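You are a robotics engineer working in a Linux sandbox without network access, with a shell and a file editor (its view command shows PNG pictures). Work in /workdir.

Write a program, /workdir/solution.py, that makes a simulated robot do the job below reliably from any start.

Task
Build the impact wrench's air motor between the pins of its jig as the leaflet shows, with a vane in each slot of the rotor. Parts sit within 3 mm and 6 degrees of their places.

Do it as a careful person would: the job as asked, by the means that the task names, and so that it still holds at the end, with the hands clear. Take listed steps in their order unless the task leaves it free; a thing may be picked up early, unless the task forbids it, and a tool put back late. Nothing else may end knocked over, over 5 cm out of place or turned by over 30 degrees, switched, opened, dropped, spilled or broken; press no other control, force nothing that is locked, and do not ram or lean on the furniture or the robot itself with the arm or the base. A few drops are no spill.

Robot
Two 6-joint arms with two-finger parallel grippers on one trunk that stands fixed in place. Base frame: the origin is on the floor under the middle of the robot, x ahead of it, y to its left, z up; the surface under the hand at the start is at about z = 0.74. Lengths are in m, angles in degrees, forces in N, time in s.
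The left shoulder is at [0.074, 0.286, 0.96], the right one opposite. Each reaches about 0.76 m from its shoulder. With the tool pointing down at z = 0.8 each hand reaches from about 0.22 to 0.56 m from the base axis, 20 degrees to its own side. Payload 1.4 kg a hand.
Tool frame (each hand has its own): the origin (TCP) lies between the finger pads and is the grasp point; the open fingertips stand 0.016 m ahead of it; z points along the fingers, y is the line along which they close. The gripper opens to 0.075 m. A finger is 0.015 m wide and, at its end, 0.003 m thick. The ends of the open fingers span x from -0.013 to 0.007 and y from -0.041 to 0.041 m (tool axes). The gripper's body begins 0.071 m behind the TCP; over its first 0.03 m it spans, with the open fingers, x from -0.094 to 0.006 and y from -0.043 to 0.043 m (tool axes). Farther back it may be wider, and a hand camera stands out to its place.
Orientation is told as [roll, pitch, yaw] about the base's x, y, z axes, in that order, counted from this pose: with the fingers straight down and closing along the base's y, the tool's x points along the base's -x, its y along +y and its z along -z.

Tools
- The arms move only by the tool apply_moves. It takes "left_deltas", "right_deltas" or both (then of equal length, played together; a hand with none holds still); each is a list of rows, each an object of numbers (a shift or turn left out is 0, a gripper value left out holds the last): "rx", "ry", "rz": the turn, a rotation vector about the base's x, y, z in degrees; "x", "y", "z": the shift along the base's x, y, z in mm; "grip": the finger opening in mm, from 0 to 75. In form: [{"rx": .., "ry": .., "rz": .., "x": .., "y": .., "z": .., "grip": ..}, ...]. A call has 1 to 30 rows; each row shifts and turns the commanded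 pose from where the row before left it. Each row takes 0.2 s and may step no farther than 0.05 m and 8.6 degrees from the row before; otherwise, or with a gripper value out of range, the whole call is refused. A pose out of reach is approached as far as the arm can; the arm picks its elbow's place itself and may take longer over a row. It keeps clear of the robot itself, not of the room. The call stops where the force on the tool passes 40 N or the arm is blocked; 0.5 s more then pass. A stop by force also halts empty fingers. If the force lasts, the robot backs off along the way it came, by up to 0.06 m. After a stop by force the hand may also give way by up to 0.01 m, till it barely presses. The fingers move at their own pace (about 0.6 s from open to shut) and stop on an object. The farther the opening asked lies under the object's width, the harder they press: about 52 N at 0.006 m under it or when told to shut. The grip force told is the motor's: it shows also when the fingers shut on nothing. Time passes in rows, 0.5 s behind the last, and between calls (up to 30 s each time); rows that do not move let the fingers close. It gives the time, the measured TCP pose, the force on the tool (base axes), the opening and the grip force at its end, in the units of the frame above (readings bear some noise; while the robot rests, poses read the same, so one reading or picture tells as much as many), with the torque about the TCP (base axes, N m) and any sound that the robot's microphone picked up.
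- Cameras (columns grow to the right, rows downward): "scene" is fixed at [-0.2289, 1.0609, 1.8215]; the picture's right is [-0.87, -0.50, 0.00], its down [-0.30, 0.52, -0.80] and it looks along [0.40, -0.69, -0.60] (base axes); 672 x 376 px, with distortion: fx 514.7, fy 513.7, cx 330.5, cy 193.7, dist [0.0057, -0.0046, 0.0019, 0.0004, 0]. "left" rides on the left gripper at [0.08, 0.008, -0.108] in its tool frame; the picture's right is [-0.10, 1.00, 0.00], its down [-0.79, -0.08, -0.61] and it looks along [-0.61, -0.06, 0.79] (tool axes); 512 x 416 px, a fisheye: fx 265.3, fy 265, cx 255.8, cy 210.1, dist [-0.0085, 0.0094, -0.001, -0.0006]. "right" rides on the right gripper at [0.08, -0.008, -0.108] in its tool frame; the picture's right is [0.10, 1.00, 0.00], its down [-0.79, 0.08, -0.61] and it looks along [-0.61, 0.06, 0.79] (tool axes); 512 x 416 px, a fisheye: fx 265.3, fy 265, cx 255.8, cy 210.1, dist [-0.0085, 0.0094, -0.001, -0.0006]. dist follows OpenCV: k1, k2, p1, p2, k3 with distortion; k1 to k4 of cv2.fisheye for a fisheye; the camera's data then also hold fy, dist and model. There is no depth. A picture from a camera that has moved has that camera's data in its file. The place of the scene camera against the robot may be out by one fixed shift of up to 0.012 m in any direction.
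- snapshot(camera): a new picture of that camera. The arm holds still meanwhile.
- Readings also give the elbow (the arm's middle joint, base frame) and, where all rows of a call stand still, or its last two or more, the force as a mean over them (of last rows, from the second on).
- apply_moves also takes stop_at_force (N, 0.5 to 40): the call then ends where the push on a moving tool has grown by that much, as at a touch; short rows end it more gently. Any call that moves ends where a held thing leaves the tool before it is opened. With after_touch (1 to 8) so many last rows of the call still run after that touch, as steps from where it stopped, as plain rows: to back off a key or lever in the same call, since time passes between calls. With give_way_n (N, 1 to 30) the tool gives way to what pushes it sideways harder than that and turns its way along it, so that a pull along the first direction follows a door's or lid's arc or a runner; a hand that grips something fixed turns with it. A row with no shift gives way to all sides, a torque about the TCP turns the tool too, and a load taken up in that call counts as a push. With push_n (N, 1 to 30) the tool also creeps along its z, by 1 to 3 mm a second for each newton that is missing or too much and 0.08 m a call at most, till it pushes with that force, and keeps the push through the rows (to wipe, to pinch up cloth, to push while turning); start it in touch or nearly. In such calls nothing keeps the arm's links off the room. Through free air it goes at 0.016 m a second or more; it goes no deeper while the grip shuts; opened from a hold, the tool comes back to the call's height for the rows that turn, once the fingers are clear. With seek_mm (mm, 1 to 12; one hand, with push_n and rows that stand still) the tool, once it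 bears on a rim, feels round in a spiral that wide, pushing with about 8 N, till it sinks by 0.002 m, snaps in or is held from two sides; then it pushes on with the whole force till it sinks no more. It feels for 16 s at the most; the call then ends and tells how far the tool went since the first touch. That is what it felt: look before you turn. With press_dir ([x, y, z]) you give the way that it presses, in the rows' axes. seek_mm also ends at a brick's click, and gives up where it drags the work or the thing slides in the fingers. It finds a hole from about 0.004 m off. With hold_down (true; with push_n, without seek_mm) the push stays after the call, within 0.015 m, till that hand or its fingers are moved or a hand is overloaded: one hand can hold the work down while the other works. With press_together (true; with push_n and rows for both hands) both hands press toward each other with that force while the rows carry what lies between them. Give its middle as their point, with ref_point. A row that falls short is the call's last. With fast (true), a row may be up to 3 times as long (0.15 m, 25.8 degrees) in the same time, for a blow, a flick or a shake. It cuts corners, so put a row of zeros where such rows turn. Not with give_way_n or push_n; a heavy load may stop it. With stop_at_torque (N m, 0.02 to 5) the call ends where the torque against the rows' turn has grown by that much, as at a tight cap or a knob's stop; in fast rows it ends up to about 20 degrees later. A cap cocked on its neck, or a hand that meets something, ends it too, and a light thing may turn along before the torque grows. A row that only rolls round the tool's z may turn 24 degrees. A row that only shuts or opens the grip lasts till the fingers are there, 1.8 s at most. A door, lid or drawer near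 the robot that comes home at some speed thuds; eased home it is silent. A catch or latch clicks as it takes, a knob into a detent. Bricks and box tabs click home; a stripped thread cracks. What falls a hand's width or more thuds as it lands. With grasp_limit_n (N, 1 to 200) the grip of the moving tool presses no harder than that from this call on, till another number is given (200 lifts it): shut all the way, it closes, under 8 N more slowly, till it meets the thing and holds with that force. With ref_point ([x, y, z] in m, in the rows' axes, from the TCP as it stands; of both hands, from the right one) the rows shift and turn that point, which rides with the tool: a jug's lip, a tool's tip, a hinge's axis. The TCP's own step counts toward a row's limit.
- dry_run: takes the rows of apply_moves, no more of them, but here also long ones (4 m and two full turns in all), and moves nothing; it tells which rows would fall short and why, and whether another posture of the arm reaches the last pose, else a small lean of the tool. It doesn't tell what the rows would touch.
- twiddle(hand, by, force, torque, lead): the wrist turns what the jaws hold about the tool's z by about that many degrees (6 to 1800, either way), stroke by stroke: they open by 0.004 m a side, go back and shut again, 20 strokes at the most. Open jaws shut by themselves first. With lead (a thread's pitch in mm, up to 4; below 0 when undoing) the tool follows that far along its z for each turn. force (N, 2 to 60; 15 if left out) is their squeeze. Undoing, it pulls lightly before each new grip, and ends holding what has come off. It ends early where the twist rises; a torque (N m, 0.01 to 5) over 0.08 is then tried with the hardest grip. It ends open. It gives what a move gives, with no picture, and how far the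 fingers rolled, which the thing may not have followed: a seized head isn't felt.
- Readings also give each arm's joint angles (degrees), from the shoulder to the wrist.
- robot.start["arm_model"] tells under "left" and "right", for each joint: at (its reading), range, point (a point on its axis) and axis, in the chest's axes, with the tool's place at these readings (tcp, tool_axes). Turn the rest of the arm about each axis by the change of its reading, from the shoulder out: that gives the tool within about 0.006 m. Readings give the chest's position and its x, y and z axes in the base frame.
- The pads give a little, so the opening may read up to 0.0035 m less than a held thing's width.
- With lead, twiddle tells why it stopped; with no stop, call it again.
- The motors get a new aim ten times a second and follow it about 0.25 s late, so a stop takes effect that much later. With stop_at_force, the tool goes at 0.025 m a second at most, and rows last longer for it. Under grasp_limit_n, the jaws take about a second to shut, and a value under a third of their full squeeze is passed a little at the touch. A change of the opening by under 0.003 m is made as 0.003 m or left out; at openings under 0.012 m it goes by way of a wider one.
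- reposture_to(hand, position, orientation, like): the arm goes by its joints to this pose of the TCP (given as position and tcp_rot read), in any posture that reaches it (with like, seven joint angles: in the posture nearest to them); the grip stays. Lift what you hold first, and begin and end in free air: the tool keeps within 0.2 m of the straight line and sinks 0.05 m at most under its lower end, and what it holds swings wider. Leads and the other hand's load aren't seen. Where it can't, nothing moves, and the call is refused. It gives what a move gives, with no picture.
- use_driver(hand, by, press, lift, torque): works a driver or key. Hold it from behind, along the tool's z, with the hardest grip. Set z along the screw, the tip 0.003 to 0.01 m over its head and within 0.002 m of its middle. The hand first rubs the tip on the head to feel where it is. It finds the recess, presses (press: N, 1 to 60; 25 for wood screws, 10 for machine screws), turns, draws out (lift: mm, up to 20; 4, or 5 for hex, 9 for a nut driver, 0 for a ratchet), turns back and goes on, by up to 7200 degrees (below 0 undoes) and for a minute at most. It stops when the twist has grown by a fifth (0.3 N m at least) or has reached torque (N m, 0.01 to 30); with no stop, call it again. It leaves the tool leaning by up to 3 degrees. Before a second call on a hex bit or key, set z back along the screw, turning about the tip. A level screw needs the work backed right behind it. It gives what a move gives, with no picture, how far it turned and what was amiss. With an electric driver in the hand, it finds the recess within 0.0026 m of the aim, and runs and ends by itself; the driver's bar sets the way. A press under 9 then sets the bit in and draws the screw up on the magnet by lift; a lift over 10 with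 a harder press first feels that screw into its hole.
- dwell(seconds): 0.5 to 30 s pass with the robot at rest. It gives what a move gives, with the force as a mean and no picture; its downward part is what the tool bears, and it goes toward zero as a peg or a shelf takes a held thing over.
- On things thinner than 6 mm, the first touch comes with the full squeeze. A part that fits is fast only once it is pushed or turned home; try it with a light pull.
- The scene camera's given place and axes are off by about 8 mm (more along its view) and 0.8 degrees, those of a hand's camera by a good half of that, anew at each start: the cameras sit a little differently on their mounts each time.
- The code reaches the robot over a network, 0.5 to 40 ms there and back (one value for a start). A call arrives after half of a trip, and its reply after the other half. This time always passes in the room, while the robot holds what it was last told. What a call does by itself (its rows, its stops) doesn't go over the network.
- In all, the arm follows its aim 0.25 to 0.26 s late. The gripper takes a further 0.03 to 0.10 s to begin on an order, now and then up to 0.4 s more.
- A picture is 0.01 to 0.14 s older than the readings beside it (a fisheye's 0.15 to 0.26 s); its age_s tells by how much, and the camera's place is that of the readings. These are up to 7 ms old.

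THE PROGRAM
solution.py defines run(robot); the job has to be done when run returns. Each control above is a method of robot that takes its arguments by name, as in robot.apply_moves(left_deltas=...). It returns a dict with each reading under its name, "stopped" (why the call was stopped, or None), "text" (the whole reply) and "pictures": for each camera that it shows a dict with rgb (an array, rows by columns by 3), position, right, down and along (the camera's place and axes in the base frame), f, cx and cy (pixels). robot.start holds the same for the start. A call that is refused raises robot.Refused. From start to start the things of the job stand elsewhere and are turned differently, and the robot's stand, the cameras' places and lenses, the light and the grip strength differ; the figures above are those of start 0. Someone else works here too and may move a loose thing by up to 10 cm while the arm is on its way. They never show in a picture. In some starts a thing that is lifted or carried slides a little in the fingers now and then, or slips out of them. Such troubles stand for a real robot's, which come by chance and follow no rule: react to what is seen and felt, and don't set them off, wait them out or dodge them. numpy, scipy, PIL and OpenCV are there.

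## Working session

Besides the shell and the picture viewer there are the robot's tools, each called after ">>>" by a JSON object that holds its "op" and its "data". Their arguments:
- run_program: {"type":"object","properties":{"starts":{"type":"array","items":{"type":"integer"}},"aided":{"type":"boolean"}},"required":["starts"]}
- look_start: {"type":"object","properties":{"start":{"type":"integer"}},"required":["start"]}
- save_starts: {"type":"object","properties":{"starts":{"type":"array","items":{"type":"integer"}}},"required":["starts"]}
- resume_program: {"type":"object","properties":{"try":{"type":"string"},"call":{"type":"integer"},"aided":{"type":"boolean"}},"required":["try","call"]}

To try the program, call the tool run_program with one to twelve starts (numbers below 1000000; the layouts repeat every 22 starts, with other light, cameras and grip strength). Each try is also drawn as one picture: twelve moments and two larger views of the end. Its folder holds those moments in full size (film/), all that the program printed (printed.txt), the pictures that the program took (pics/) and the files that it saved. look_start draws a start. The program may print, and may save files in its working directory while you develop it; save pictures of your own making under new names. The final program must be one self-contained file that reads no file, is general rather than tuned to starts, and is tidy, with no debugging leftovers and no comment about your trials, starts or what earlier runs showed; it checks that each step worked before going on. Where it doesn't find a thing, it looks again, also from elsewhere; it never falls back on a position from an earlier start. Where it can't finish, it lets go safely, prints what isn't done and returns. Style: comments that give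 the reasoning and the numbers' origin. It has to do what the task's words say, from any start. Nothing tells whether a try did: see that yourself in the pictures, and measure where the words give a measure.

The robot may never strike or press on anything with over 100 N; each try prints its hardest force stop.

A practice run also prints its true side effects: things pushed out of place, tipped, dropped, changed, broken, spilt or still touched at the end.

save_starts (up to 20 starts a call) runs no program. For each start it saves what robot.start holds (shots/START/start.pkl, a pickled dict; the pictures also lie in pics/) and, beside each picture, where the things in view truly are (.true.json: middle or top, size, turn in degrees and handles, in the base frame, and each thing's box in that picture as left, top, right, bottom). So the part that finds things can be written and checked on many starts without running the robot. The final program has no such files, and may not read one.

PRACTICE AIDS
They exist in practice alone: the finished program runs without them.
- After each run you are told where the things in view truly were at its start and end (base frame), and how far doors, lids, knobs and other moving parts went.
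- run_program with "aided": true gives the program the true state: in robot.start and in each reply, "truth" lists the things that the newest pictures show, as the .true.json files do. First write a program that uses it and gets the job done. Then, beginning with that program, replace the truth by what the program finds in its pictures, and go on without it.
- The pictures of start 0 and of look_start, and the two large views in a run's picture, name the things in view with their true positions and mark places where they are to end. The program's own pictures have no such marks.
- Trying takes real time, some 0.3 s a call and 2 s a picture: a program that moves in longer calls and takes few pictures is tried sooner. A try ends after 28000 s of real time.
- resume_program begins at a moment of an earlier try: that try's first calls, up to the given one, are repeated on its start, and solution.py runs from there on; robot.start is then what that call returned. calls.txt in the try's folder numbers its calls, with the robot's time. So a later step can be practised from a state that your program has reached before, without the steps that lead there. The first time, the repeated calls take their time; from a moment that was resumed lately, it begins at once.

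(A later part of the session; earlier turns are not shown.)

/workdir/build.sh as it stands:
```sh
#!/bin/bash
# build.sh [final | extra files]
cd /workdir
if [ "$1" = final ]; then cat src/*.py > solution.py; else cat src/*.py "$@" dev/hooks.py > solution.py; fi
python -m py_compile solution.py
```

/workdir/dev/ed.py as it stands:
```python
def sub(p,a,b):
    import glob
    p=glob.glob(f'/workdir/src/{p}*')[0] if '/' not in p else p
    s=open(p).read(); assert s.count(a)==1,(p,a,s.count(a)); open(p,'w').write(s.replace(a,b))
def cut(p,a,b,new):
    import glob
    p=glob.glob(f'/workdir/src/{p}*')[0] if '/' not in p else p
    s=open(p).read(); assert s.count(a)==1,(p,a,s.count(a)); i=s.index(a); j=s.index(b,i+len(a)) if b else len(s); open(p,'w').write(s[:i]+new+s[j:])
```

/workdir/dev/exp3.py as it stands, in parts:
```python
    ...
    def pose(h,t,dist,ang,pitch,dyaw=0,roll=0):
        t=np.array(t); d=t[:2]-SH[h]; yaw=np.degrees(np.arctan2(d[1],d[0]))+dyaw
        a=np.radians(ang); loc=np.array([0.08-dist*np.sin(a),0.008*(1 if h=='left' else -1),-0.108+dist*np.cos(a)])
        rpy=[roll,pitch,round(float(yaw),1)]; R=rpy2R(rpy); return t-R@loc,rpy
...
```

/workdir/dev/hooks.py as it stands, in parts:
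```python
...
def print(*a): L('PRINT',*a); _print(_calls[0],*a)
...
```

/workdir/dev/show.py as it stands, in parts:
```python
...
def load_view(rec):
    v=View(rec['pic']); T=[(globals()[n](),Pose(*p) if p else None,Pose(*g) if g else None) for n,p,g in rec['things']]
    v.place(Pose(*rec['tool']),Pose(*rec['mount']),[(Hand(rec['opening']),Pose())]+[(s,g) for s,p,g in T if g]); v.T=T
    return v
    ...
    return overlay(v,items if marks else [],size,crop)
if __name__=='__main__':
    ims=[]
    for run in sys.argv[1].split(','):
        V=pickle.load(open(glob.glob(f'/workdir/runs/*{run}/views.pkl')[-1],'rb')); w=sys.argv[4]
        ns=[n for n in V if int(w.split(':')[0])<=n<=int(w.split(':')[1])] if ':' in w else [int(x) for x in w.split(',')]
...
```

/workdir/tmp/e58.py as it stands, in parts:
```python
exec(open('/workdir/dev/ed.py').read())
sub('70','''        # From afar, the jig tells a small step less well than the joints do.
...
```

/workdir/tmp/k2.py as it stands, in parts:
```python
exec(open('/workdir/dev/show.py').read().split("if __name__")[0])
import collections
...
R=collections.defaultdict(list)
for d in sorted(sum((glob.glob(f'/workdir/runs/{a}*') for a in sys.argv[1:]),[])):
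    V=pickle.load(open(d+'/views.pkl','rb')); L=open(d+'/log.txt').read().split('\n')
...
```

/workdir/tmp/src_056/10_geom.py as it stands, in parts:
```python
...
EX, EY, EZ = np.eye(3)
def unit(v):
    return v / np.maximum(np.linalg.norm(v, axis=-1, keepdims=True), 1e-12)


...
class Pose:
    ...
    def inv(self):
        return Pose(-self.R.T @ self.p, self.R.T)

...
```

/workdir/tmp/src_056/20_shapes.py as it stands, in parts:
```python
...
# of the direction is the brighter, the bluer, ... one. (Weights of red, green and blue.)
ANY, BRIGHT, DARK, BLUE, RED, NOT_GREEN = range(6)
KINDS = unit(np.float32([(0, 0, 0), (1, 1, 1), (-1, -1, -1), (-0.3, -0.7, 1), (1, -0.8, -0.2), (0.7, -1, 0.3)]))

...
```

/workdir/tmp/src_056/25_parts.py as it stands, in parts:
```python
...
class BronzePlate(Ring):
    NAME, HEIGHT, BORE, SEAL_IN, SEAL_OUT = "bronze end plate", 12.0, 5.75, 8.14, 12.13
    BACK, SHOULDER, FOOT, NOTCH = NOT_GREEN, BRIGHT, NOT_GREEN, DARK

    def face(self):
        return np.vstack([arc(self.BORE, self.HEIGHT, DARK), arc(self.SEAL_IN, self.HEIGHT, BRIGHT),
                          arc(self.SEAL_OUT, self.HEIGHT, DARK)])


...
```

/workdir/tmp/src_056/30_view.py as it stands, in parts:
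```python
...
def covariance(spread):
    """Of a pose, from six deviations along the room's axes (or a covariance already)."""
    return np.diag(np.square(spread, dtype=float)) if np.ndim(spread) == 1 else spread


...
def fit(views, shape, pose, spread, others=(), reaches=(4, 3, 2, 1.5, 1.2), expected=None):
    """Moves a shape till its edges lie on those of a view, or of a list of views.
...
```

```bash
cd /workdir && cat src/70_bench.py; grep -n -i "bronze\|TROUBLE" runs/059_start453/log.txt | tail -40
```

```text
# ---------------------------------------------------------------- what the robot knows of the bench

ON_BLACK = Jig.SEAT + 12
ON_CYLINDER = ON_BLACK + Cylinder.HEIGHT


class Thing:
    """`pose` is where it was last seen, in the room. While a hand holds it, `grip` is its pose in the tool frame.
    `seat` is a part's place in the jig or a vane's in the rack; while it sits there, that is its `holder`."""

    def __init__(self, shape, seat=None, holder=None):
        self.shape, self.seat, self.holder = shape, seat, holder
        self.pose = self.grip = self.last = None
        self.missed = False  # whether it was not in its holder at the last look

    def lose(self, where=None):
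        """Its place is no longer known; the last one tells where to look first."""
        self.last, self.pose, self.grip = where or self.pose or self.last, None, None


def play_in_grip(thing):
    """The covariance of a held thing's pose in the tool frame. The pads centre it and square it;
    it may slide along them, swing about the line between them, and a round thing may roll."""
    if isinstance(thing.shape, Vane):  # one from the rack is seen edge on, and only its sliding lengthwise can be told
        slide, swing = (0.1, 0.1) if thing.pose.tilt < 10 else (1, 2)
        return covariance([slide, 0.4, slide, 0.5, swing, 0.3]) + along(3 * thing.grip.R[:, 2], np.zeros(3))
    return covariance([3, 0.4, 3, 0.5, 4, 0.5]) + along(np.zeros(3), 4 * thing.grip.R[:, 2])


class Bench:
    # Where each arm looks over the table from: the distance from its waist, the heading toward
    # the robot's middle, the height and the lean. The leaflet stays clear of the hand at that height.
    LOOKOUTS = [(320, 10, 240, 0), (440, 8, 230, 10), (450, 33, 220, 10), (370, 38, 230, 3)]
    OTHERWISE = [(0, 0), (25, 6), (15, -7)]  # each new survey looks from a little elsewhere: nearer, and aside

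    def __init__(self, robot):
        self.robot, self.calibration = robot, Calibration()
        self.arms = [Arm(robot, side, self.calibration) for side in ("left", "right")]
        self.jig, self.leaflet, self.rack = Thing(Jig()), Thing(Leaflet()), Thing(Rack())
        self.black, self.cylinder = Thing(BlackPlate(), EZ * Jig.SEAT), Thing(Cylinder(), EZ * ON_BLACK)
        self.rotor, self.bronze = Thing(Rotor(), EZ * ON_BLACK), Thing(BronzePlate(), EZ * ON_CYLINDER)
        self.vanes = [Thing(Vane(), slot, self.rack) for slot in Rack.SLOTS]  # those not yet in the rotor
        self.overview, self.table, self.surveys = [], None, 0

    @property
    def things(self):
        return [self.jig, self.leaflet, self.rack, self.bronze, self.black, self.cylinder, self.rotor] + self.vanes

    def known(self, *but):
        """The (shape, pose) of the things that stand at known places."""
        return [(thing.shape, thing.pose) for thing in self.things
                if thing.pose and not thing.grip and thing not in but]

    def travel(self, arm, pose):
        for other in self.arms:
            if other is not arm:
                other.park()
        arm.travel(pose)

    def picture(self, arm):
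        arm.take_readings(self.robot.dwell(seconds=0.5))  # a picture is up to 0.26 s old
        return self.robot.snapshot(camera=arm.side)["pictures"][arm.side]

    def look(self, arm, load_free=True):
        """Takes a picture. That shows where the tool truly is, if the jig is in it, and how a held thing
        sits in the hand, if that hangs free of other things' edges."""
        view = View(self.picture(arm))
        expected = self.calibration.true(arm, arm.reading)
        tool, carried = arm.correction @ expected, [(Hand(arm.opening), Pose())]
        if arm.held and load_free:
            view.place(Pose(), arm.mount, carried)
            self.measure_grip(view, arm.held, [(shape, tool.inv() @ pose) for shape, pose in self.known()])
        if arm.held:
            carried.append((arm.held.shape, arm.held.grip))
        view.place(tool, arm.mount, carried)
        if np.hypot(*tool.p[:2]) < 60:
            self.sight_jig(view, arm, arm.reading, carried, 8 if arm.travelled else 4)
        elif arm.travelled:  # from afar, the jig tells a small step less well than the joints do, and may be misread
            self.sight_jig(view, arm, arm.reading, carried, 8, most=9)
        arm.correction = view.tool @ expected.inv()
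        arm.slack = view.tool.minus(self.calibration.true(arm, arm.aim))
        arm.travelled = False
        return view

    def sight_jig(self, view, arm, reading, carried, error, most=np.inf):
        """Corrects a view's pose, which may be off by `error` mm, by the jig in it, or else by the seated cylinder.
        A correction of over `most` mm is not believed."""
        spread = [error, error, error, error / 5, error / 5, error / 5]
        for anchor in [self.jig] + [self.cylinder] * (self.cylinder.holder is self.jig):
            pose, radius = anchor.pose, pixels_for(view, anchor.pose.p, 1.5 * error)
            found = search(view, anchor.shape, [pose], spread, self.known(anchor), radius)
            tool = pose @ found.pose.inv() @ view.tool
            view.anchored = found.score > SEEN and found.count > 100 and np.linalg.norm(tool.p - view.tool.p) < most
            if view.anchored:
                if arm.travelled and anchor is self.jig:
                    self.calibration.learn(arm, reading, found)
                view.place(tool, arm.mount, carried)
                return

    def measure_grip(self, view, thing, others):
        spread = play_in_grip(thing)
        found = fit(view, thing.shape, thing.grip, spread, others)
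        if found.score < CLEARLY and thing.shape.SYMMETRY:
            swung = [Pose(EZ * PAD, turn(EY * angle)) @ Pose(-EZ * PAD) @ thing.grip for angle in range(-40, 41, 10)]
            anew = locate(view, thing.shape, swung, spread, others, 24, within=15)
            if anew.score * min(anew.count, found.count) > (found.score + 0.08) * found.count:
                found = anew
        if found.score > SEEN:
            thing.grip = found.pose

    def see(self, view, thing, error=5.0, within=15.0):
        """Finds a thing anew within `error` mm and `within` degrees of its last place; tells whether it was there."""
        if thing is self.jig:
            return view.anchored
        if thing.holder is self.jig:
            return self.see_seated(view, thing, within)
        if thing.holder is self.rack:  # a vane alone is too small and too like its neighbours
            return self.see(view, self.rack, error) and self.see_racked(view, thing)
        racked = [vane for vane in self.vanes if vane.holder is thing]
        shape, pose = Rack([vane.seat for vane in racked]) if racked else thing.shape, thing.pose
        spread = [error, error, error / 2, 1, 1, 4]
        if pose.tilt > 10:
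            # One picture doesn't tell how far off a fallen thing is, nor how it slopes along the line of sight.
            sight, shape = unit(pose @ (EZ * shape.HEIGHT / 2) - view.pose.p), fallen(shape)
            spread = covariance([error] * 3 + [0.1] * 3) - along(0.9999 * error * sight, np.zeros(3))
            spread += sum(along(np.zeros(3), 5 * axis) for axis in ([sight, pose.R[:, 2]] if shape.SYMMETRY else [EZ]))
        others, radius = self.known(thing, *racked), pixels_for(view, pose.p, 1.5 * error)
        found = locate(view, shape, [pose], spread, others, radius, within)
        if shape.SYMMETRY:  # the outline alone may slip where a face mirrors the dark hand
            found = best([found, search(view, shape, [pose], spread, others, radius, keep=4)])
        if found.score < STILL_THERE or found.count < 30:
            return found.count < 30 and thing in self.vanes  # the rack's edge is enough to hide one that lies
        self.note(thing, found.pose)
        return True

    def note(self, thing, pose):
        thing.pose = pose
        for vane in self.vanes:
            if vane.holder is thing:
                vane.pose = pose @ Pose(vane.seat)

    def see_seated(self, view, thing, within=180):
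        """Tells whether a part is at its place in the jig."""
        pose = upright(thing.seat, thing.pose.yaw if thing.pose else 0)
        spread, others = [1, 1, 0.4, 0.2, 0.2, 4], self.known(thing)
        # In the stack, rims lie close to each other, and a search by the outline may slip to a neighbour's.
        found = best([fit(view, thing.shape, pose, spread, others),
                      locate(view, thing.shape, [pose], spread, others, pixels_for(view, pose.p, 4.5), within)])
        if found.score < SEEN or found.count < 30 or np.linalg.norm(found.pose.p - thing.seat) > 2.5:
            return False
        thing.pose, thing.holder = found.pose, self.jig
        return True

    def see_racked(self, view, vane):
        """Tells whether a vane may be in its slot of the rack. Seen edge on, it only shows its place sideways."""
        pose, spread = vane.pose, [1, 1, 0.7, 0.5, 0.5, 1]
        found = search(view, vane.shape, [pose], spread, self.known(vane), pixels_for(view, pose.p, 3))
        if found.score > STILL_THERE:
            vane.pose = pose @ Pose(EY * (pose.inv() @ found.pose.p))
        there = found.score > 0.15 or found.count < 30  # most empty slots score less
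        if vane.missed and not there:  # the second time running: it is to be looked for elsewhere
            vane.holder = None
            vane.lose()
        vane.missed = not there
        return there

    def survey(self):
        """Looks over the table with both hands, and learns the arms' errors from the jig in these pictures."""
        shots, (back, aside) = [], self.OTHERWISE[self.surveys % len(self.OTHERWISE)]
        self.surveys += 1
        for arm in self.arms:
            for distance, inward, height, lean in self.LOOKOUTS:
                yaw = -(inward + aside) * arm.outward
                place = arm.chain.points[0] * [1, 1, 0] + (distance - back) * level(yaw) + EZ * (TABLE + height)
                self.travel(arm, self.calibration.true(arm, arm.within_reach(Pose(place, attitude(yaw, lean)))))
                if arm.opening < OPEN - 2:
                    arm.fingers(OPEN)
                shots.append((arm, self.picture(arm), arm.reading))
            if arm.mount is arm.told_mount:
                found = best(measure_mount(picture, arm.told_mount) for _, picture, _ in shots[-2:])
                if found.score < CLEARLY:
                    raise Trouble(f"the {arm.side} camera doesn't show its fingers")
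                arm.mount = found.pose
        carried = [(Hand(OPEN), Pose())]
        views = [(View(picture), arm, reading) for arm, picture, reading in shots]
        place = lambda view, arm, reading: view.place(self.calibration.true(arm, reading), arm.mount, carried)
        if not self.jig.pose:
            for shot in views:
                place(*shot)
            found = best(find_jig(view) for view, _, _ in views[1:3] + views[5:7])
            if found.score < SEEN:
                raise Trouble("the jig is not to be found")
            self.calibration.base = upright(found.pose.p * [1, 1, 0], found.pose.yaw).inv() @ self.calibration.base
            self.jig.pose = Pose()
        for shot in sorted(views, key=lambda shot: np.linalg.norm(self.calibration.true(*shot[1:]).p)):
            place(*shot)
            self.sight_jig(*shot, carried, 25)
        for shot in views:
            place(*shot)
        self.overview = [view for view, _, _ in views]
        self.table = Plan(self.overview, *WORK_AREA, 10, [], not_table)
        loose = [thing for thing in self.things[2:] if thing.holder is not self.jig]
        for thing in loose:
            thing.lose()
        for thing in [self.leaflet] * (not self.leaflet.pose) + loose:
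            if thing not in self.vanes and not self.find(thing):  # the vanes are found with their rack
                raise Trouble(f"the {thing.shape.NAME} is not to be found")

    def find(self, thing):
        """Looks for a thing in the overview and, where that leaves a doubt, from close up."""
        finder, known, last = FINDERS[type(thing.shape)], self.known(thing), thing.last
        spots, found = likely_spots(self.overview, thing.shape, known), Fit(Pose())
        if thing is self.rack and last:
            spots.insert(0, last)
        if thing is self.rotor:  # likeliest in its rack, or near where it last was
            hole = self.rack.pose @ Pose(np.r_[Rack.HOLE, Rack.HEIGHT])
            spots = [hole] + sorted(spots, key=lambda spot: np.linalg.norm((spot.p - (last or hole).p)[:2]))[:4]
        for spot in spots:
            middle = spot.p + EZ * 15
            clear = [view for view in self.overview
                     if view.shows(view.pixels(middle), 20) and not hidden(middle[None], view.pose.p, view.hand, 5)[0]]
            clear.sort(key=lambda view: np.linalg.norm(view.pose.p - middle))
            found = best([found] + [finder(view, thing.shape, spot, known) for view in clear[:3]])
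            if found.score > CLEARLY:
                break
        if found.score < CLEARLY and thing is not self.leaflet:
            found = self.find_close_up(thing, spots[thing is self.rotor:], found)
        if found.score < SEEN:
            return False
        # With few vanes left the rack's ends look alike, but nobody turns it round.
        reversed_ = thing is self.rack and last and abs(wrap(found.pose.yaw - last.yaw)) > 90
        self.note(thing, found.pose @ upright((0, 0, 0), 180) if reversed_ else found.pose)
        return True

    def find_close_up(self, thing, spots, guess):
        """Goes from place to place, also to the jig and the rack: a part that has fallen on these leaves no blob."""
        finder, known = FINDERS[type(thing.shape)], self.known(thing)
        places = [[guess.pose]] * bool(guess.score > SEEN) + [[spot] for spot in spots]
        if thing is not self.rack:
            on_rack = [self.rack.pose @ Pose((x, y, 0)) for y in (55, 5, -45) for x in (-23, 23)]
            places += [[Pose()], on_rack] if thing is self.rotor else [[Pose()]]
        if thing.last:
            no_blob = lambda place: all(place[0] is not spot for spot in spots)
            places.sort(key=lambda place: np.linalg.norm((place[0].p - thing.last.p)[:2]) + 60 * no_blob(place))
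        for place in places:
            middle = np.mean([spot.p for spot in place], axis=0)
            views = [self.inspect(middle)]
            found = finder(views[0], thing.shape, place[0], known)
            found.score *= rests(thing.shape, found.pose, known)
            if found.score < CLEARLY and thing is not self.rack:
                for _ in range(2):
                    views.append(self.inspect(middle, views))
                found = best(find_fallen(views, thing.shape, spot, known) for spot in place)
            if found.score > SEEN:
                return found
        return Fit(Pose())

    def find_vane(self, vane, spots):
        """One that has fallen, and may lie at one of these places."""
        for spot in spots:
            with suppress(Trouble):
                views = []
                for _ in range(3):
                    views.append(self.inspect(spot.p, views))
                found = find_fallen_vane(views, vane.shape, spot, self.known(vane))
                if found.score > SEEN:
                    vane.pose, slot = found.pose, self.rack.pose @ Pose(vane.seat)
                    if found.pose.tilt < 10 and np.linalg.norm(found.pose.p - slot.p) < 8:  # it has dropped back
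                        vane.pose, vane.holder = slot, self.rack
                    return
        raise Trouble("a vane is not to be found")

    def free_spots(self, radius, near, count):
        """Places on the table with nothing within `radius`, well apart, the nearest to a point first."""
        steps = np.arange(-radius, radius + 1, Plan.CELL)
        points = self.table.points * [1, 1, 0]
        taken = ~self.table.seen | (self.table.marked > 0.5)
        disc = np.hypot(*np.meshgrid(steps, steps)) <= radius
        free = cv2.filter2D(np.float32(taken), -1, np.float32(disc)) < 8  # a few marked cells are only grain
        for shape, pose in self.known():
            free &= shape.gap(pose.inv() @ (points + EZ * 3)) > radius
        points, spots = points[free], []
        while len(points) and len(spots) < count:
            spots.append(points[np.linalg.norm(points - near, axis=1).argmin()])
            points = points[np.linalg.norm(points - spots[-1], axis=1) > 45]
        return spots

    def inspect(self, point, before=()):
        """A view of a place on the table from as near as is safe, and from another side than those before."""
        grids = np.meshgrid(range(-100, 101, 10), range(0, 51, 10), (0, 40, 110), (-40, 0, 40))
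        yaws, leans, back, aside = (grid.ravel() for grid in grids)
        R = attitude(yaws, leans)
        above = point * [1, 1, 0] + EZ * (OVER_ALL + 18)
        p = above + back[:, None] * (attitude(yaws, 0) @ EX) + aside[:, None] * R[..., 1]
        sights = heading((point - p - R @ self.arms[0].mount.p).T)
        angles = [np.abs(wrap(sights - heading(point - view.pose.p))) for view in before]
        apart = np.min(angles + [np.full(len(p), 60)], axis=0)
        merits = np.array([self.ease(arm, p, R, [OPEN], [0], self.known()) for arm in self.arms])
        merits += 0.7 * apart - 0.2 * leans - 0.1 * np.abs(yaws) - 0.15 * back - 0.2 * np.abs(aside)
        if merits.max() == -np.inf:
            raise Trouble("a place on the table is out of reach")
        side, choice = np.unravel_index(merits.argmax(), merits.shape)
        self.travel(self.arms[side], Pose(p[choice], R[choice]))
        return self.look(self.arms[side])

    def ease(self, arm, p, R, openings, lifts, obstacles):
        """How well each of many tool poses suits: -inf if a joint or something around forbids it.
        The joints must also allow the poses that lie higher by `lifts`."""
        room = np.min([arm.chain.room(self.calibration.joints(arm, p + EZ * lift, R)) for lift in lifts], axis=0)
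        ease, usable = np.full(len(p), -np.inf), np.flatnonzero(room > 3)
        hands = [Hand(opening, whole=True) for opening in openings]
        for first in range(0, len(usable), 200):  # a few at a time, to spare memory
            some = usable[first:first + 200]
            leeways = [self.leeway(hand, p[some], R[some], obstacles) for hand in hands]
            ease[some] = np.minimum(room[some], 15) + np.min(leeways, axis=0)
        for pose in arm.failed_at:
            ease -= 25 * (np.linalg.norm(p - pose.p, axis=1) < 50) * (np.linalg.norm(turn_of(R @ pose.R.T), axis=1) < 8)
        return ease

    def leeway(self, hand, p, R, obstacles):
        """Rates how clear of everything a hand is at each of these poses."""
        points = hand.points @ R.transpose(0, 2, 1) + p[:, None]
        gap = (points[..., 2] * np.where(hand.points[:, 2] > 0, 3, 1)).min(1)  # the tips may come close to the table
        around = np.vstack([pose @ shape.points for shape, pose in obstacles])
        around = around[np.linalg.norm(around[:, None] - p[None, ::7], axis=2).min(1) < 200]
        gap = np.minimum(gap, hand.gap((around - p[:, None]) @ R).min(1, initial=np.inf))
        for shape, pose in obstacles:
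            gap = np.minimum(gap, shape.gap(pose.inv() @ points).min(1) - (3 if isinstance(shape, Leaflet) else 0))
        # Other things on the bench are not modelled: the hand's bulk should keep above them.
        bulk = points[:, hand.points[:, 2] < -30]
        risk = (self.table.at(self.table.marked, bulk) * np.clip(55 - bulk[..., 2], 0, 20)).max(1)
        return np.where(gap > 1, 3 * np.minimum(gap, 5) - 0.5 * risk, -np.inf)
4:[26] find bronze end plate True [ 48.5 212.1   2.3] y-69.1 t1.3 cpu 13
596:[559] STEP ['bronze end plate'] 1 
628:[599] plan bronze end plate left merit 42 pick yaw -33 lean 46 set yaw -54 lean 45 goal [ 0.  0. 68.] y-90.0 t0.0 0.1s
631:[603]   see bronze end plate True 0.54/251 [ 49.2 213.1  -0.4] y-68.5 t0.9 moved [ 0.7  1.  -2.7 -0.8  0.6  0.6]
633:[606]   see bronze end plate True 0.47/249 [ 52.1 214.2  -0.7] y-69.7 t1.6 moved [ 2.9  1.1 -0.3 -0.6 -0.5 -1.3]
635:[609]   see bronze end plate False 0.34/168 [ 51.  211.7  -0.7] y-68.9 t1.2 moved 
636:[609] << TROUBLE close_on the bronze end plate is not where it was
637:[609] PRINT the bronze end plate is not where it was; looking again
638:[609] STEP ['bronze end plate'] 1 doubt
640:[615]   see_seated bronze end plate False 0.14/161 [-5.5  3.5 66.6] y-69.7 t0.0 moved 
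642:[619]   see_seated bronze end plate False 0.09/170 [-0.8  2.3 66.9] y-69.7 t0.0 moved 
644:[646] find bronze end plate True [ 48.1 212.9   2.5] y-68.4 t1.3 cpu 98
645:[646] STEP ['bronze end plate'] 1 
661:[664] plan bronze end plate left merit 40 pick yaw -20 lean 46 set yaw -42 lean 45 goal [ 0.  0. 68.] y-90.0 t0.0 0.1s
664:[668]   see bronze end plate True 0.54/251 [ 50.5 216.4   4.7] y-69.2 t1.4 moved [ 2.5  3.4  2.2  0.9  0.2 -0.7]
666:[671]   see bronze end plate True 0.50/249 [ 53.1 217.6   5. ] y-69.7 t1.5 moved [ 2.6  1.2  0.3 -0.1 -0.2 -0.6]
668:[674]   see bronze end plate False 0.29/124 [ 51.  216.3   5.4] y-69.6 t1.1 moved 
669:[674] << TROUBLE close_on the bronze end plate is not where it was
670:[674] PRINT the bronze end plate is not where it was; looking again
671:[674] STEP ['bronze end plate'] 1 doubt
673:[680]   see_seated bronze end plate False 0.13/166 [-5.7  0.1 66.5] y-69.7 t0.0 moved 
675:[684]   see_seated bronze end plate False 0.09/155 [ 1.4 -4.6 70.5] y-69.7 t0.0 moved 
678:[714] find bronze end plate True [ 49.6 212.3   1.2] y-70.3 t0.7 cpu 112
679:[714] STEP ['bronze end plate'] 1 
695:[733] plan bronze end plate left merit 38 pick yaw -10 lean 46 set yaw -30 lean 45 goal [ 0.  0. 68.] y-90.0 t0.0 0.1s
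698:[737]   see bronze end plate True 0.54/251 [ 50.1 211.4   0. ] y-68.3 t1.4 moved [ 0.4 -0.9 -1.2  0.2 -0.6  2. ]
700:[740]   see bronze end plate True 0.49/250 [ 51.  211.4   0.3] y-69.4 t1.4 moved [ 1.   0.   0.3 -0.4 -0.  -1. ]
702:[743]   see bronze end plate True 0.38/168 [ 50.8 211.1   0.3] y-70.4 t0.9 moved [-0.2 -0.3  0.   0.1  0.5 -1. ]
729:[768]   see_seated bronze end plate True 0.50/143 [-0.1 -0.1 68.5] y-89.5 t0.1 moved [-0.1 -0.1  0.5 -0.1 -0.1  0.5]
```

```bash
cd /workdir && sed -n 700,732p runs/059_start453/log.txt; grep -n "SEEN, \|STILL_THERE" src/*.py | head
```

```text
[740]   see bronze end plate True 0.49/250 [ 51.  211.4   0.3] y-69.4 t1.4 moved [ 1.   0.   0.3 -0.4 -0.  -1. ]
[743] look left - tool [ 43.8 212.4  19.1] corr [ 0.  0. -0.  0.  0. -0.] lag [2.2 0.2 0.2] open 75.0 
[743]   see bronze end plate True 0.38/168 [ 50.8 211.1   0.3] y-70.4 t0.9 moved [-0.2 -0.3  0.   0.1  0.5 -1. ]
[744]   shut at 53.1
[749]   grip 0.34/147 [0. 0. 0. 0. 0. 0.]
[749] look left A tool [ -7.8   2.6 113.2] corr [-1.4 -0.9 -0.8 -0.  -0.1 -0.2] lag [-0.2  0.2 -1.4] open 53.1 held [-1.8 -0.6 94.2] y-90.3 t0.3
[749] >> enter [ 0.   0.  84.5] y-90.0 t0.0
[749] >> align [ 0.   0.  87.5] y-90.0 t0.0
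[752]   grip 0.35/147 [0. 0. 0. 0. 0. 0.]
[752] look left A tool [ -5.7   3.3 108. ] corr [-0.5  0.1 -0.8 -0.  -0.1 -0.1] lag [-0.8 -0.9  0.1] open 53.1 held [ 0.2 -0.2 89.1] y-89.8 t0.4
[752]   miss [ 0.2  0.2  1.6 -0.1 -0.4  0.2]
[755]   grip 0.34/147 [0. 0. 0. 0. 0. 0.]
[755] look left A tool [ -6.    4.  106.7] corr [-0.8  0.1 -0.8 -0.1 -0.3 -0.1] lag [-0.5 -0.2  0.4] open 53.1 held [-0.   0.6 87.8] y-89.6 t0.3
[755]   miss [-0.6 -0.   0.3 -0.  -0.3  0.4]
[755] >> lower [ 0.   0.  77.5] y-90.0 t0.0
[758] look left A tool [-5.4  2.7 98.7] corr [-0.7 -0.3  0.1 -0.1 -0.2 -0.2] lag [-0.1 -0.5  1.7] open 53.1 held [ 0.6 -0.7 79.8] y-90.6 t0.4
[758]   miss [ 0.7  0.6  2.3  0.3  0.3 -0.6]
[758] << lower 2.3
[758] >> seat [ 0.  0. 68.] y-90.0 t0.0
[758] >> lower [ 0.  0. 68.] y-90.0 t0.0
[761] look left A tool [-5.5  2.6 90.7] corr [-0.2  0.1  0.3 -0.  -0.2 -0.1] lag [-0.7 -0.9  3.1] open 53.1 held [ 0.5 -0.7 71.8] y-90.8 t0.5
[761]   miss [ 0.7  0.5  3.8  0.2  0.4 -0.8]
[761] << lower 3.8
[761] >> lower [ 0.  0. 65.] y-90.0 t0.0
[764] look left A tool [-5.5  2.6 87.3] corr [-0.7 -0.1  0.1 -0.1 -0.3 -0.2] lag [-0.1 -0.8  2.9] open 53.1 held [ 0.6 -0.7 68.4] y-90.8 t0.6
[764]   miss [ 0.7  0.6  3.4  0.4  0.4 -0.8]
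[764] << lower 3.4
[764] >> let_go
[768] look left A tool [ -1.5  -0.1 120.3] corr [-0.1 -0.1 -0.7 -0.1  0.1 -0.5] lag [ 3.2 -3.5  1.8] open 63.3 
[768]   see_seated bronze end plate True 0.50/143 [-0.1 -0.1 68.5] y-89.5 t0.1 moved [-0.1 -0.1  0.5 -0.1 -0.1  0.5]
[772] PRINT the air motor is built
[772] cpu 123
src/60_find.py:7:STILL_THERE, SEEN, CLEARLY = 0.35, 0.42, 0.56
src/70_bench.py:132:        if found.score < STILL_THERE or found.count < 30:
src/70_bench.py:159:        if found.score > STILL_THERE:
```

```bash
cd /workdir && cat > tmp/k3.py <<'E'
exec(open('/workdir/dev/show.py').read().split("if __name__")[0])
K0=KINDS.copy()
cands={'old':K0[NOT_GREEN],'half':unit(np.float32([.8,-.55,-.2])),'mix':unit(np.float32([.75,-.2,-.6]))}
R=[]
for d in sorted(sum((glob.glob(f'/workdir/runs/{a}*') for a in sys.argv[1:]),[])):
    V=pickle.load(open(d+'/views.pkl','rb')); L=open(d+'/log.txt').read().split('\n')
    num=lambda l:int(l[1:l.index(']')])
    L=[l for l in L if l.startswith('[')]
    n0=[num(l) for l in L if 'plan bronze' in l][-1]
    g=[num(l) for l in L if '  grip' in l and num(l)>n0]; lo=[num(l) for l in L if '<< lower' in l and num(l)>n0]
    if not g or not lo or g[-1] not in V or lo[-1] not in V: continue
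    v=load_view(V[g[-1]]); w=load_view(V[lo[-1]])
    s,p,gr=[t for t in v.T if isinstance(t[0],BronzePlate)][0]
    p=v.tool@gr; v.hand=v.hand[:1]
    known=[(a,b) for a,b,c in v.T if b and not c and a is not s]; row=[]
    sp=covariance([3,3,3,.5,.5,4])
    for name,k in cands.items():
        KINDS[NOT_GREEN]=k
        f=fit(v,s,p,sp,known)
        held=w.tool@v.tool.inv()@f.pose
        sight=unit((held.p-w.pose.p)*[1,1,0])
        e=held.p-[0,0,68]
        row.append((f.score,e@sight,e@np.cross(EZ,sight),e[2]))
    lean=np.degrees(np.arccos(-w.tool.R[2,2]))
    R.append(row); print(d[-12:],'lean %.0f'%lean,' | '.join('%.2f %5.1f %5.1f %5.1f'%r for r in row),flush=True)
np.set_printoptions(precision=2,suppress=True)
R=np.array(R)
for i,n in enumerate(cands): print(n,np.median(R[:,i],0),R[:,i].std(0))
E
time python tmp/k3.py 056 057 058 059
```

```text
056_start416 lean 25 0.57   0.1  -0.2   1.3 | 0.68   0.5  -0.2   1.0 | 0.72   0.8  -0.3   0.7
056_start418 lean 19 0.60  -1.0  -0.4   1.7 | 0.71  -0.3  -0.4   1.2 | 0.74   0.4  -0.4   0.6
056_start419 lean 24 0.63   0.5  -0.1   2.4 | 0.75   0.7  -0.1   2.2 | 0.77   0.8  -0.1   2.1
056_start420 lean 16 0.63  -1.1  -0.4   1.8 | 0.70   0.1  -0.4   0.8 | 0.73   0.4  -0.4   0.7
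056_start424 lean 30 0.56   1.6  -0.0   0.4 | 0.69   1.7  -0.1   0.4 | 0.74   1.5  -0.0   0.4
056_start425 lean 40 0.58   1.2  -0.4   0.5 | 0.65   1.8  -0.4   0.4 | 0.71   1.6  -0.4   0.4
056_start431 lean 46 0.48   4.7  -0.2   0.7 | 0.60   4.8  -0.2   0.7 | 0.64   4.5  -0.3   0.7
056_start432 lean 31 0.57   0.3  -0.3   0.9 | 0.67   0.7  -0.3   0.7 | 0.71   1.2  -0.3   0.5
057_start433 lean 20 0.60   0.3  -0.2   1.0 | 0.66   0.6  -0.2   0.8 | 0.69   0.9  -0.1   0.5
057_start434 lean 14 0.62  -1.5  -0.3   2.3 | 0.70  -0.6  -0.3   1.6 | 0.71  -0.2  -0.3   1.3
057_start435 lean 15 0.57  -0.4  -0.3   1.3 | 0.62   0.4  -0.3   0.6 | 0.65   0.9  -0.3   0.2
057_start436 lean 20 0.40  -0.1  -0.4   1.5 | 0.47   1.1  -0.6   0.5 | 0.49   1.5  -0.6   0.3
057_start437 lean 20 0.58  -0.2  -0.2   1.1 | 0.66   0.1  -0.2   0.9 | 0.69   0.5  -0.1   0.5
057_start438 lean 26 0.54  -0.0  -0.0   1.0 | 0.63   0.3  -0.0   0.8 | 0.63   0.5  -0.0   0.7
057_start439 lean 25 0.67   0.5  -0.1   0.9 | 0.76   1.2  -0.2   0.4 | 0.80   1.3  -0.2   0.4
057_start440 lean 19 0.57  -0.1  -0.2   1.1 | 0.66   0.6  -0.2   0.5 | 0.69   1.1  -0.2   0.2
058_start441 lean 25 0.63   0.3  -0.2   0.9 | 0.73   0.7  -0.3   0.7 | 0.76   0.8  -0.3   0.6
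058_start442 lean 15 0.57  -0.8  -0.1   1.6 | 0.63  -0.1  -0.1   1.0 | 0.65   0.8  -0.1   0.3
058_start443 lean 19 0.52  -0.2  -0.2   1.5 | 0.63   1.1  -0.1   0.7 | 0.66   1.3  -0.1   0.6
058_start444 lean 20 0.59  -0.1  -0.3   1.1 | 0.70   0.5  -0.2   0.7 | 0.72   0.6  -0.2   0.6
058_start445 lean 14 0.44  -1.9   0.0   1.9 | 0.50  -1.6   0.1   1.6 | 0.51  -0.1  -0.0  -0.5
058_start446 lean 30 0.62   1.1  -0.3   0.5 | 0.76   1.3  -0.3   0.5 | 0.79   1.2  -0.3   0.5
058_start447 lean 40 0.55   1.4  -0.2   1.8 | 0.66   2.0  -0.3   1.6 | 0.73   2.2  -0.2   1.5
058_start448 lean 14 0.56  -1.2  -0.4   2.1 | 0.61   0.0  -0.3   1.1 | 0.63   0.3  -0.3   0.9
058_start449 lean 19 0.62  -0.3  -0.4   1.4 | 0.70   0.7  -0.3   0.7 | 0.74   0.6  -0.3   0.8
058_start450 lean 25 0.62  -0.1  -0.3   1.3 | 0.75   0.3  -0.3   1.0 | 0.78   0.6  -0.3   0.9
059_start451 lean 19 0.57  -0.9  -0.2   1.4 | 0.66  -0.4  -0.2   1.0 | 0.70   0.2  -0.1   0.6
059_start452 lean 20 0.58  -0.1  -0.3   0.9 | 0.63   0.2  -0.3   0.6 | 0.66   0.5  -0.3   0.4
059_start453 lean 46 0.33   0.1  -0.8   0.7 | 0.53   1.5  -0.7   0.6 | 0.56   1.9  -0.7   0.5
059_start454 lean 30 0.61   0.1  -0.4   1.7 | 0.73   0.7  -0.4   1.5 | 0.75   0.8  -0.4   1.4
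059_start455 lean 20 0.48   0.6  -0.2   0.4 | 0.55   1.2  -0.2  -0.0 | 0.58   1.5  -0.2  -0.2
059_start456 lean 15 0.60   0.1   0.0   0.8 | 0.68   0.5   0.0   0.4 | 0.71   1.0   0.1  -0.0
059_start457 lean 16 0.60  -0.6  -0.5   1.5 | 0.69  -0.0  -0.5   1.0 | 0.71   0.4  -0.5   0.7
059_start458 lean 20 0.60  -0.4  -0.3   1.2 | 0.72  -0.0  -0.3   1.0 | 0.72   0.1  -0.2   0.9
059_start459 lean 19 0.57   0.2  -0.0   1.2 | 0.66   0.7   0.0   0.8 | 0.70   0.8   0.0   0.7
059_start463 lean 25 0.59   0.1  -0.3   0.7 | 0.69   0.5  -0.3   0.4 | 0.72   0.6  -0.3   0.3
old [ 0.58 -0.05 -0.25  1.19] [0.07 1.08 0.17 0.5 ]
half [ 0.67  0.55 -0.27  0.75] [0.07 0.99 0.16 0.43]
mix [ 0.71  0.77 -0.27  0.59] [0.07 0.81 0.16 0.46]
real	0m7.391s
user	0m4.250s
sys	0m2.278s
```

```bash
cd /workdir && cp -r src tmp/src_059 && python - <<'E'
exec(open('dev/ed.py').read())
sub('20','''ANY, BRIGHT, DARK, BLUE, RED, NOT_GREEN = range(6)
KINDS = unit(np.float32([(0, 0, 0), (1, 1, 1), (-1, -1, -1), (-0.3, -0.7, 1), (1, -0.8, -0.2), (0.7, -1, 0.3)]))''','''ANY, BRIGHT, DARK, BLUE, RED, YELLOW, NOT_GREEN = range(7)
KINDS = unit(np.float32([(0, 0, 0), (1, 1, 1), (-1, -1, -1),
                         (-0.3, -0.7, 1), (1, -0.8, -0.2), (0.75, -0.2, -0.6), (0.7, -1, 0.3)]))''')
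sub('25','BACK, SHOULDER, FOOT, NOTCH = NOT_GREEN, BRIGHT, NOT_GREEN, DARK','BACK, SHOULDER, FOOT, NOTCH = YELLOW, BRIGHT, YELLOW, DARK')
E
grep -n "KINDS\|NOT_GREEN\|YELLOW" src/*.py; ./build.sh
```

```text
src/20_shapes.py:77:ANY, BRIGHT, DARK, BLUE, RED, YELLOW, NOT_GREEN = range(7)
src/20_shapes.py:78:KINDS = unit(np.float32([(0, 0, 0), (1, 1, 1), (-1, -1, -1),
src/25_parts.py:141:    BACK, SHOULDER, FOOT, NOTCH = YELLOW, BRIGHT, YELLOW, DARK
src/25_parts.py:256:        return line(EY * 170, EY * -110, NOT_GREEN, 3)
src/30_view.py:95:    signed = (change * KINDS[kinds.astype(int)].reshape(shape + (3,))).sum(-1)
```

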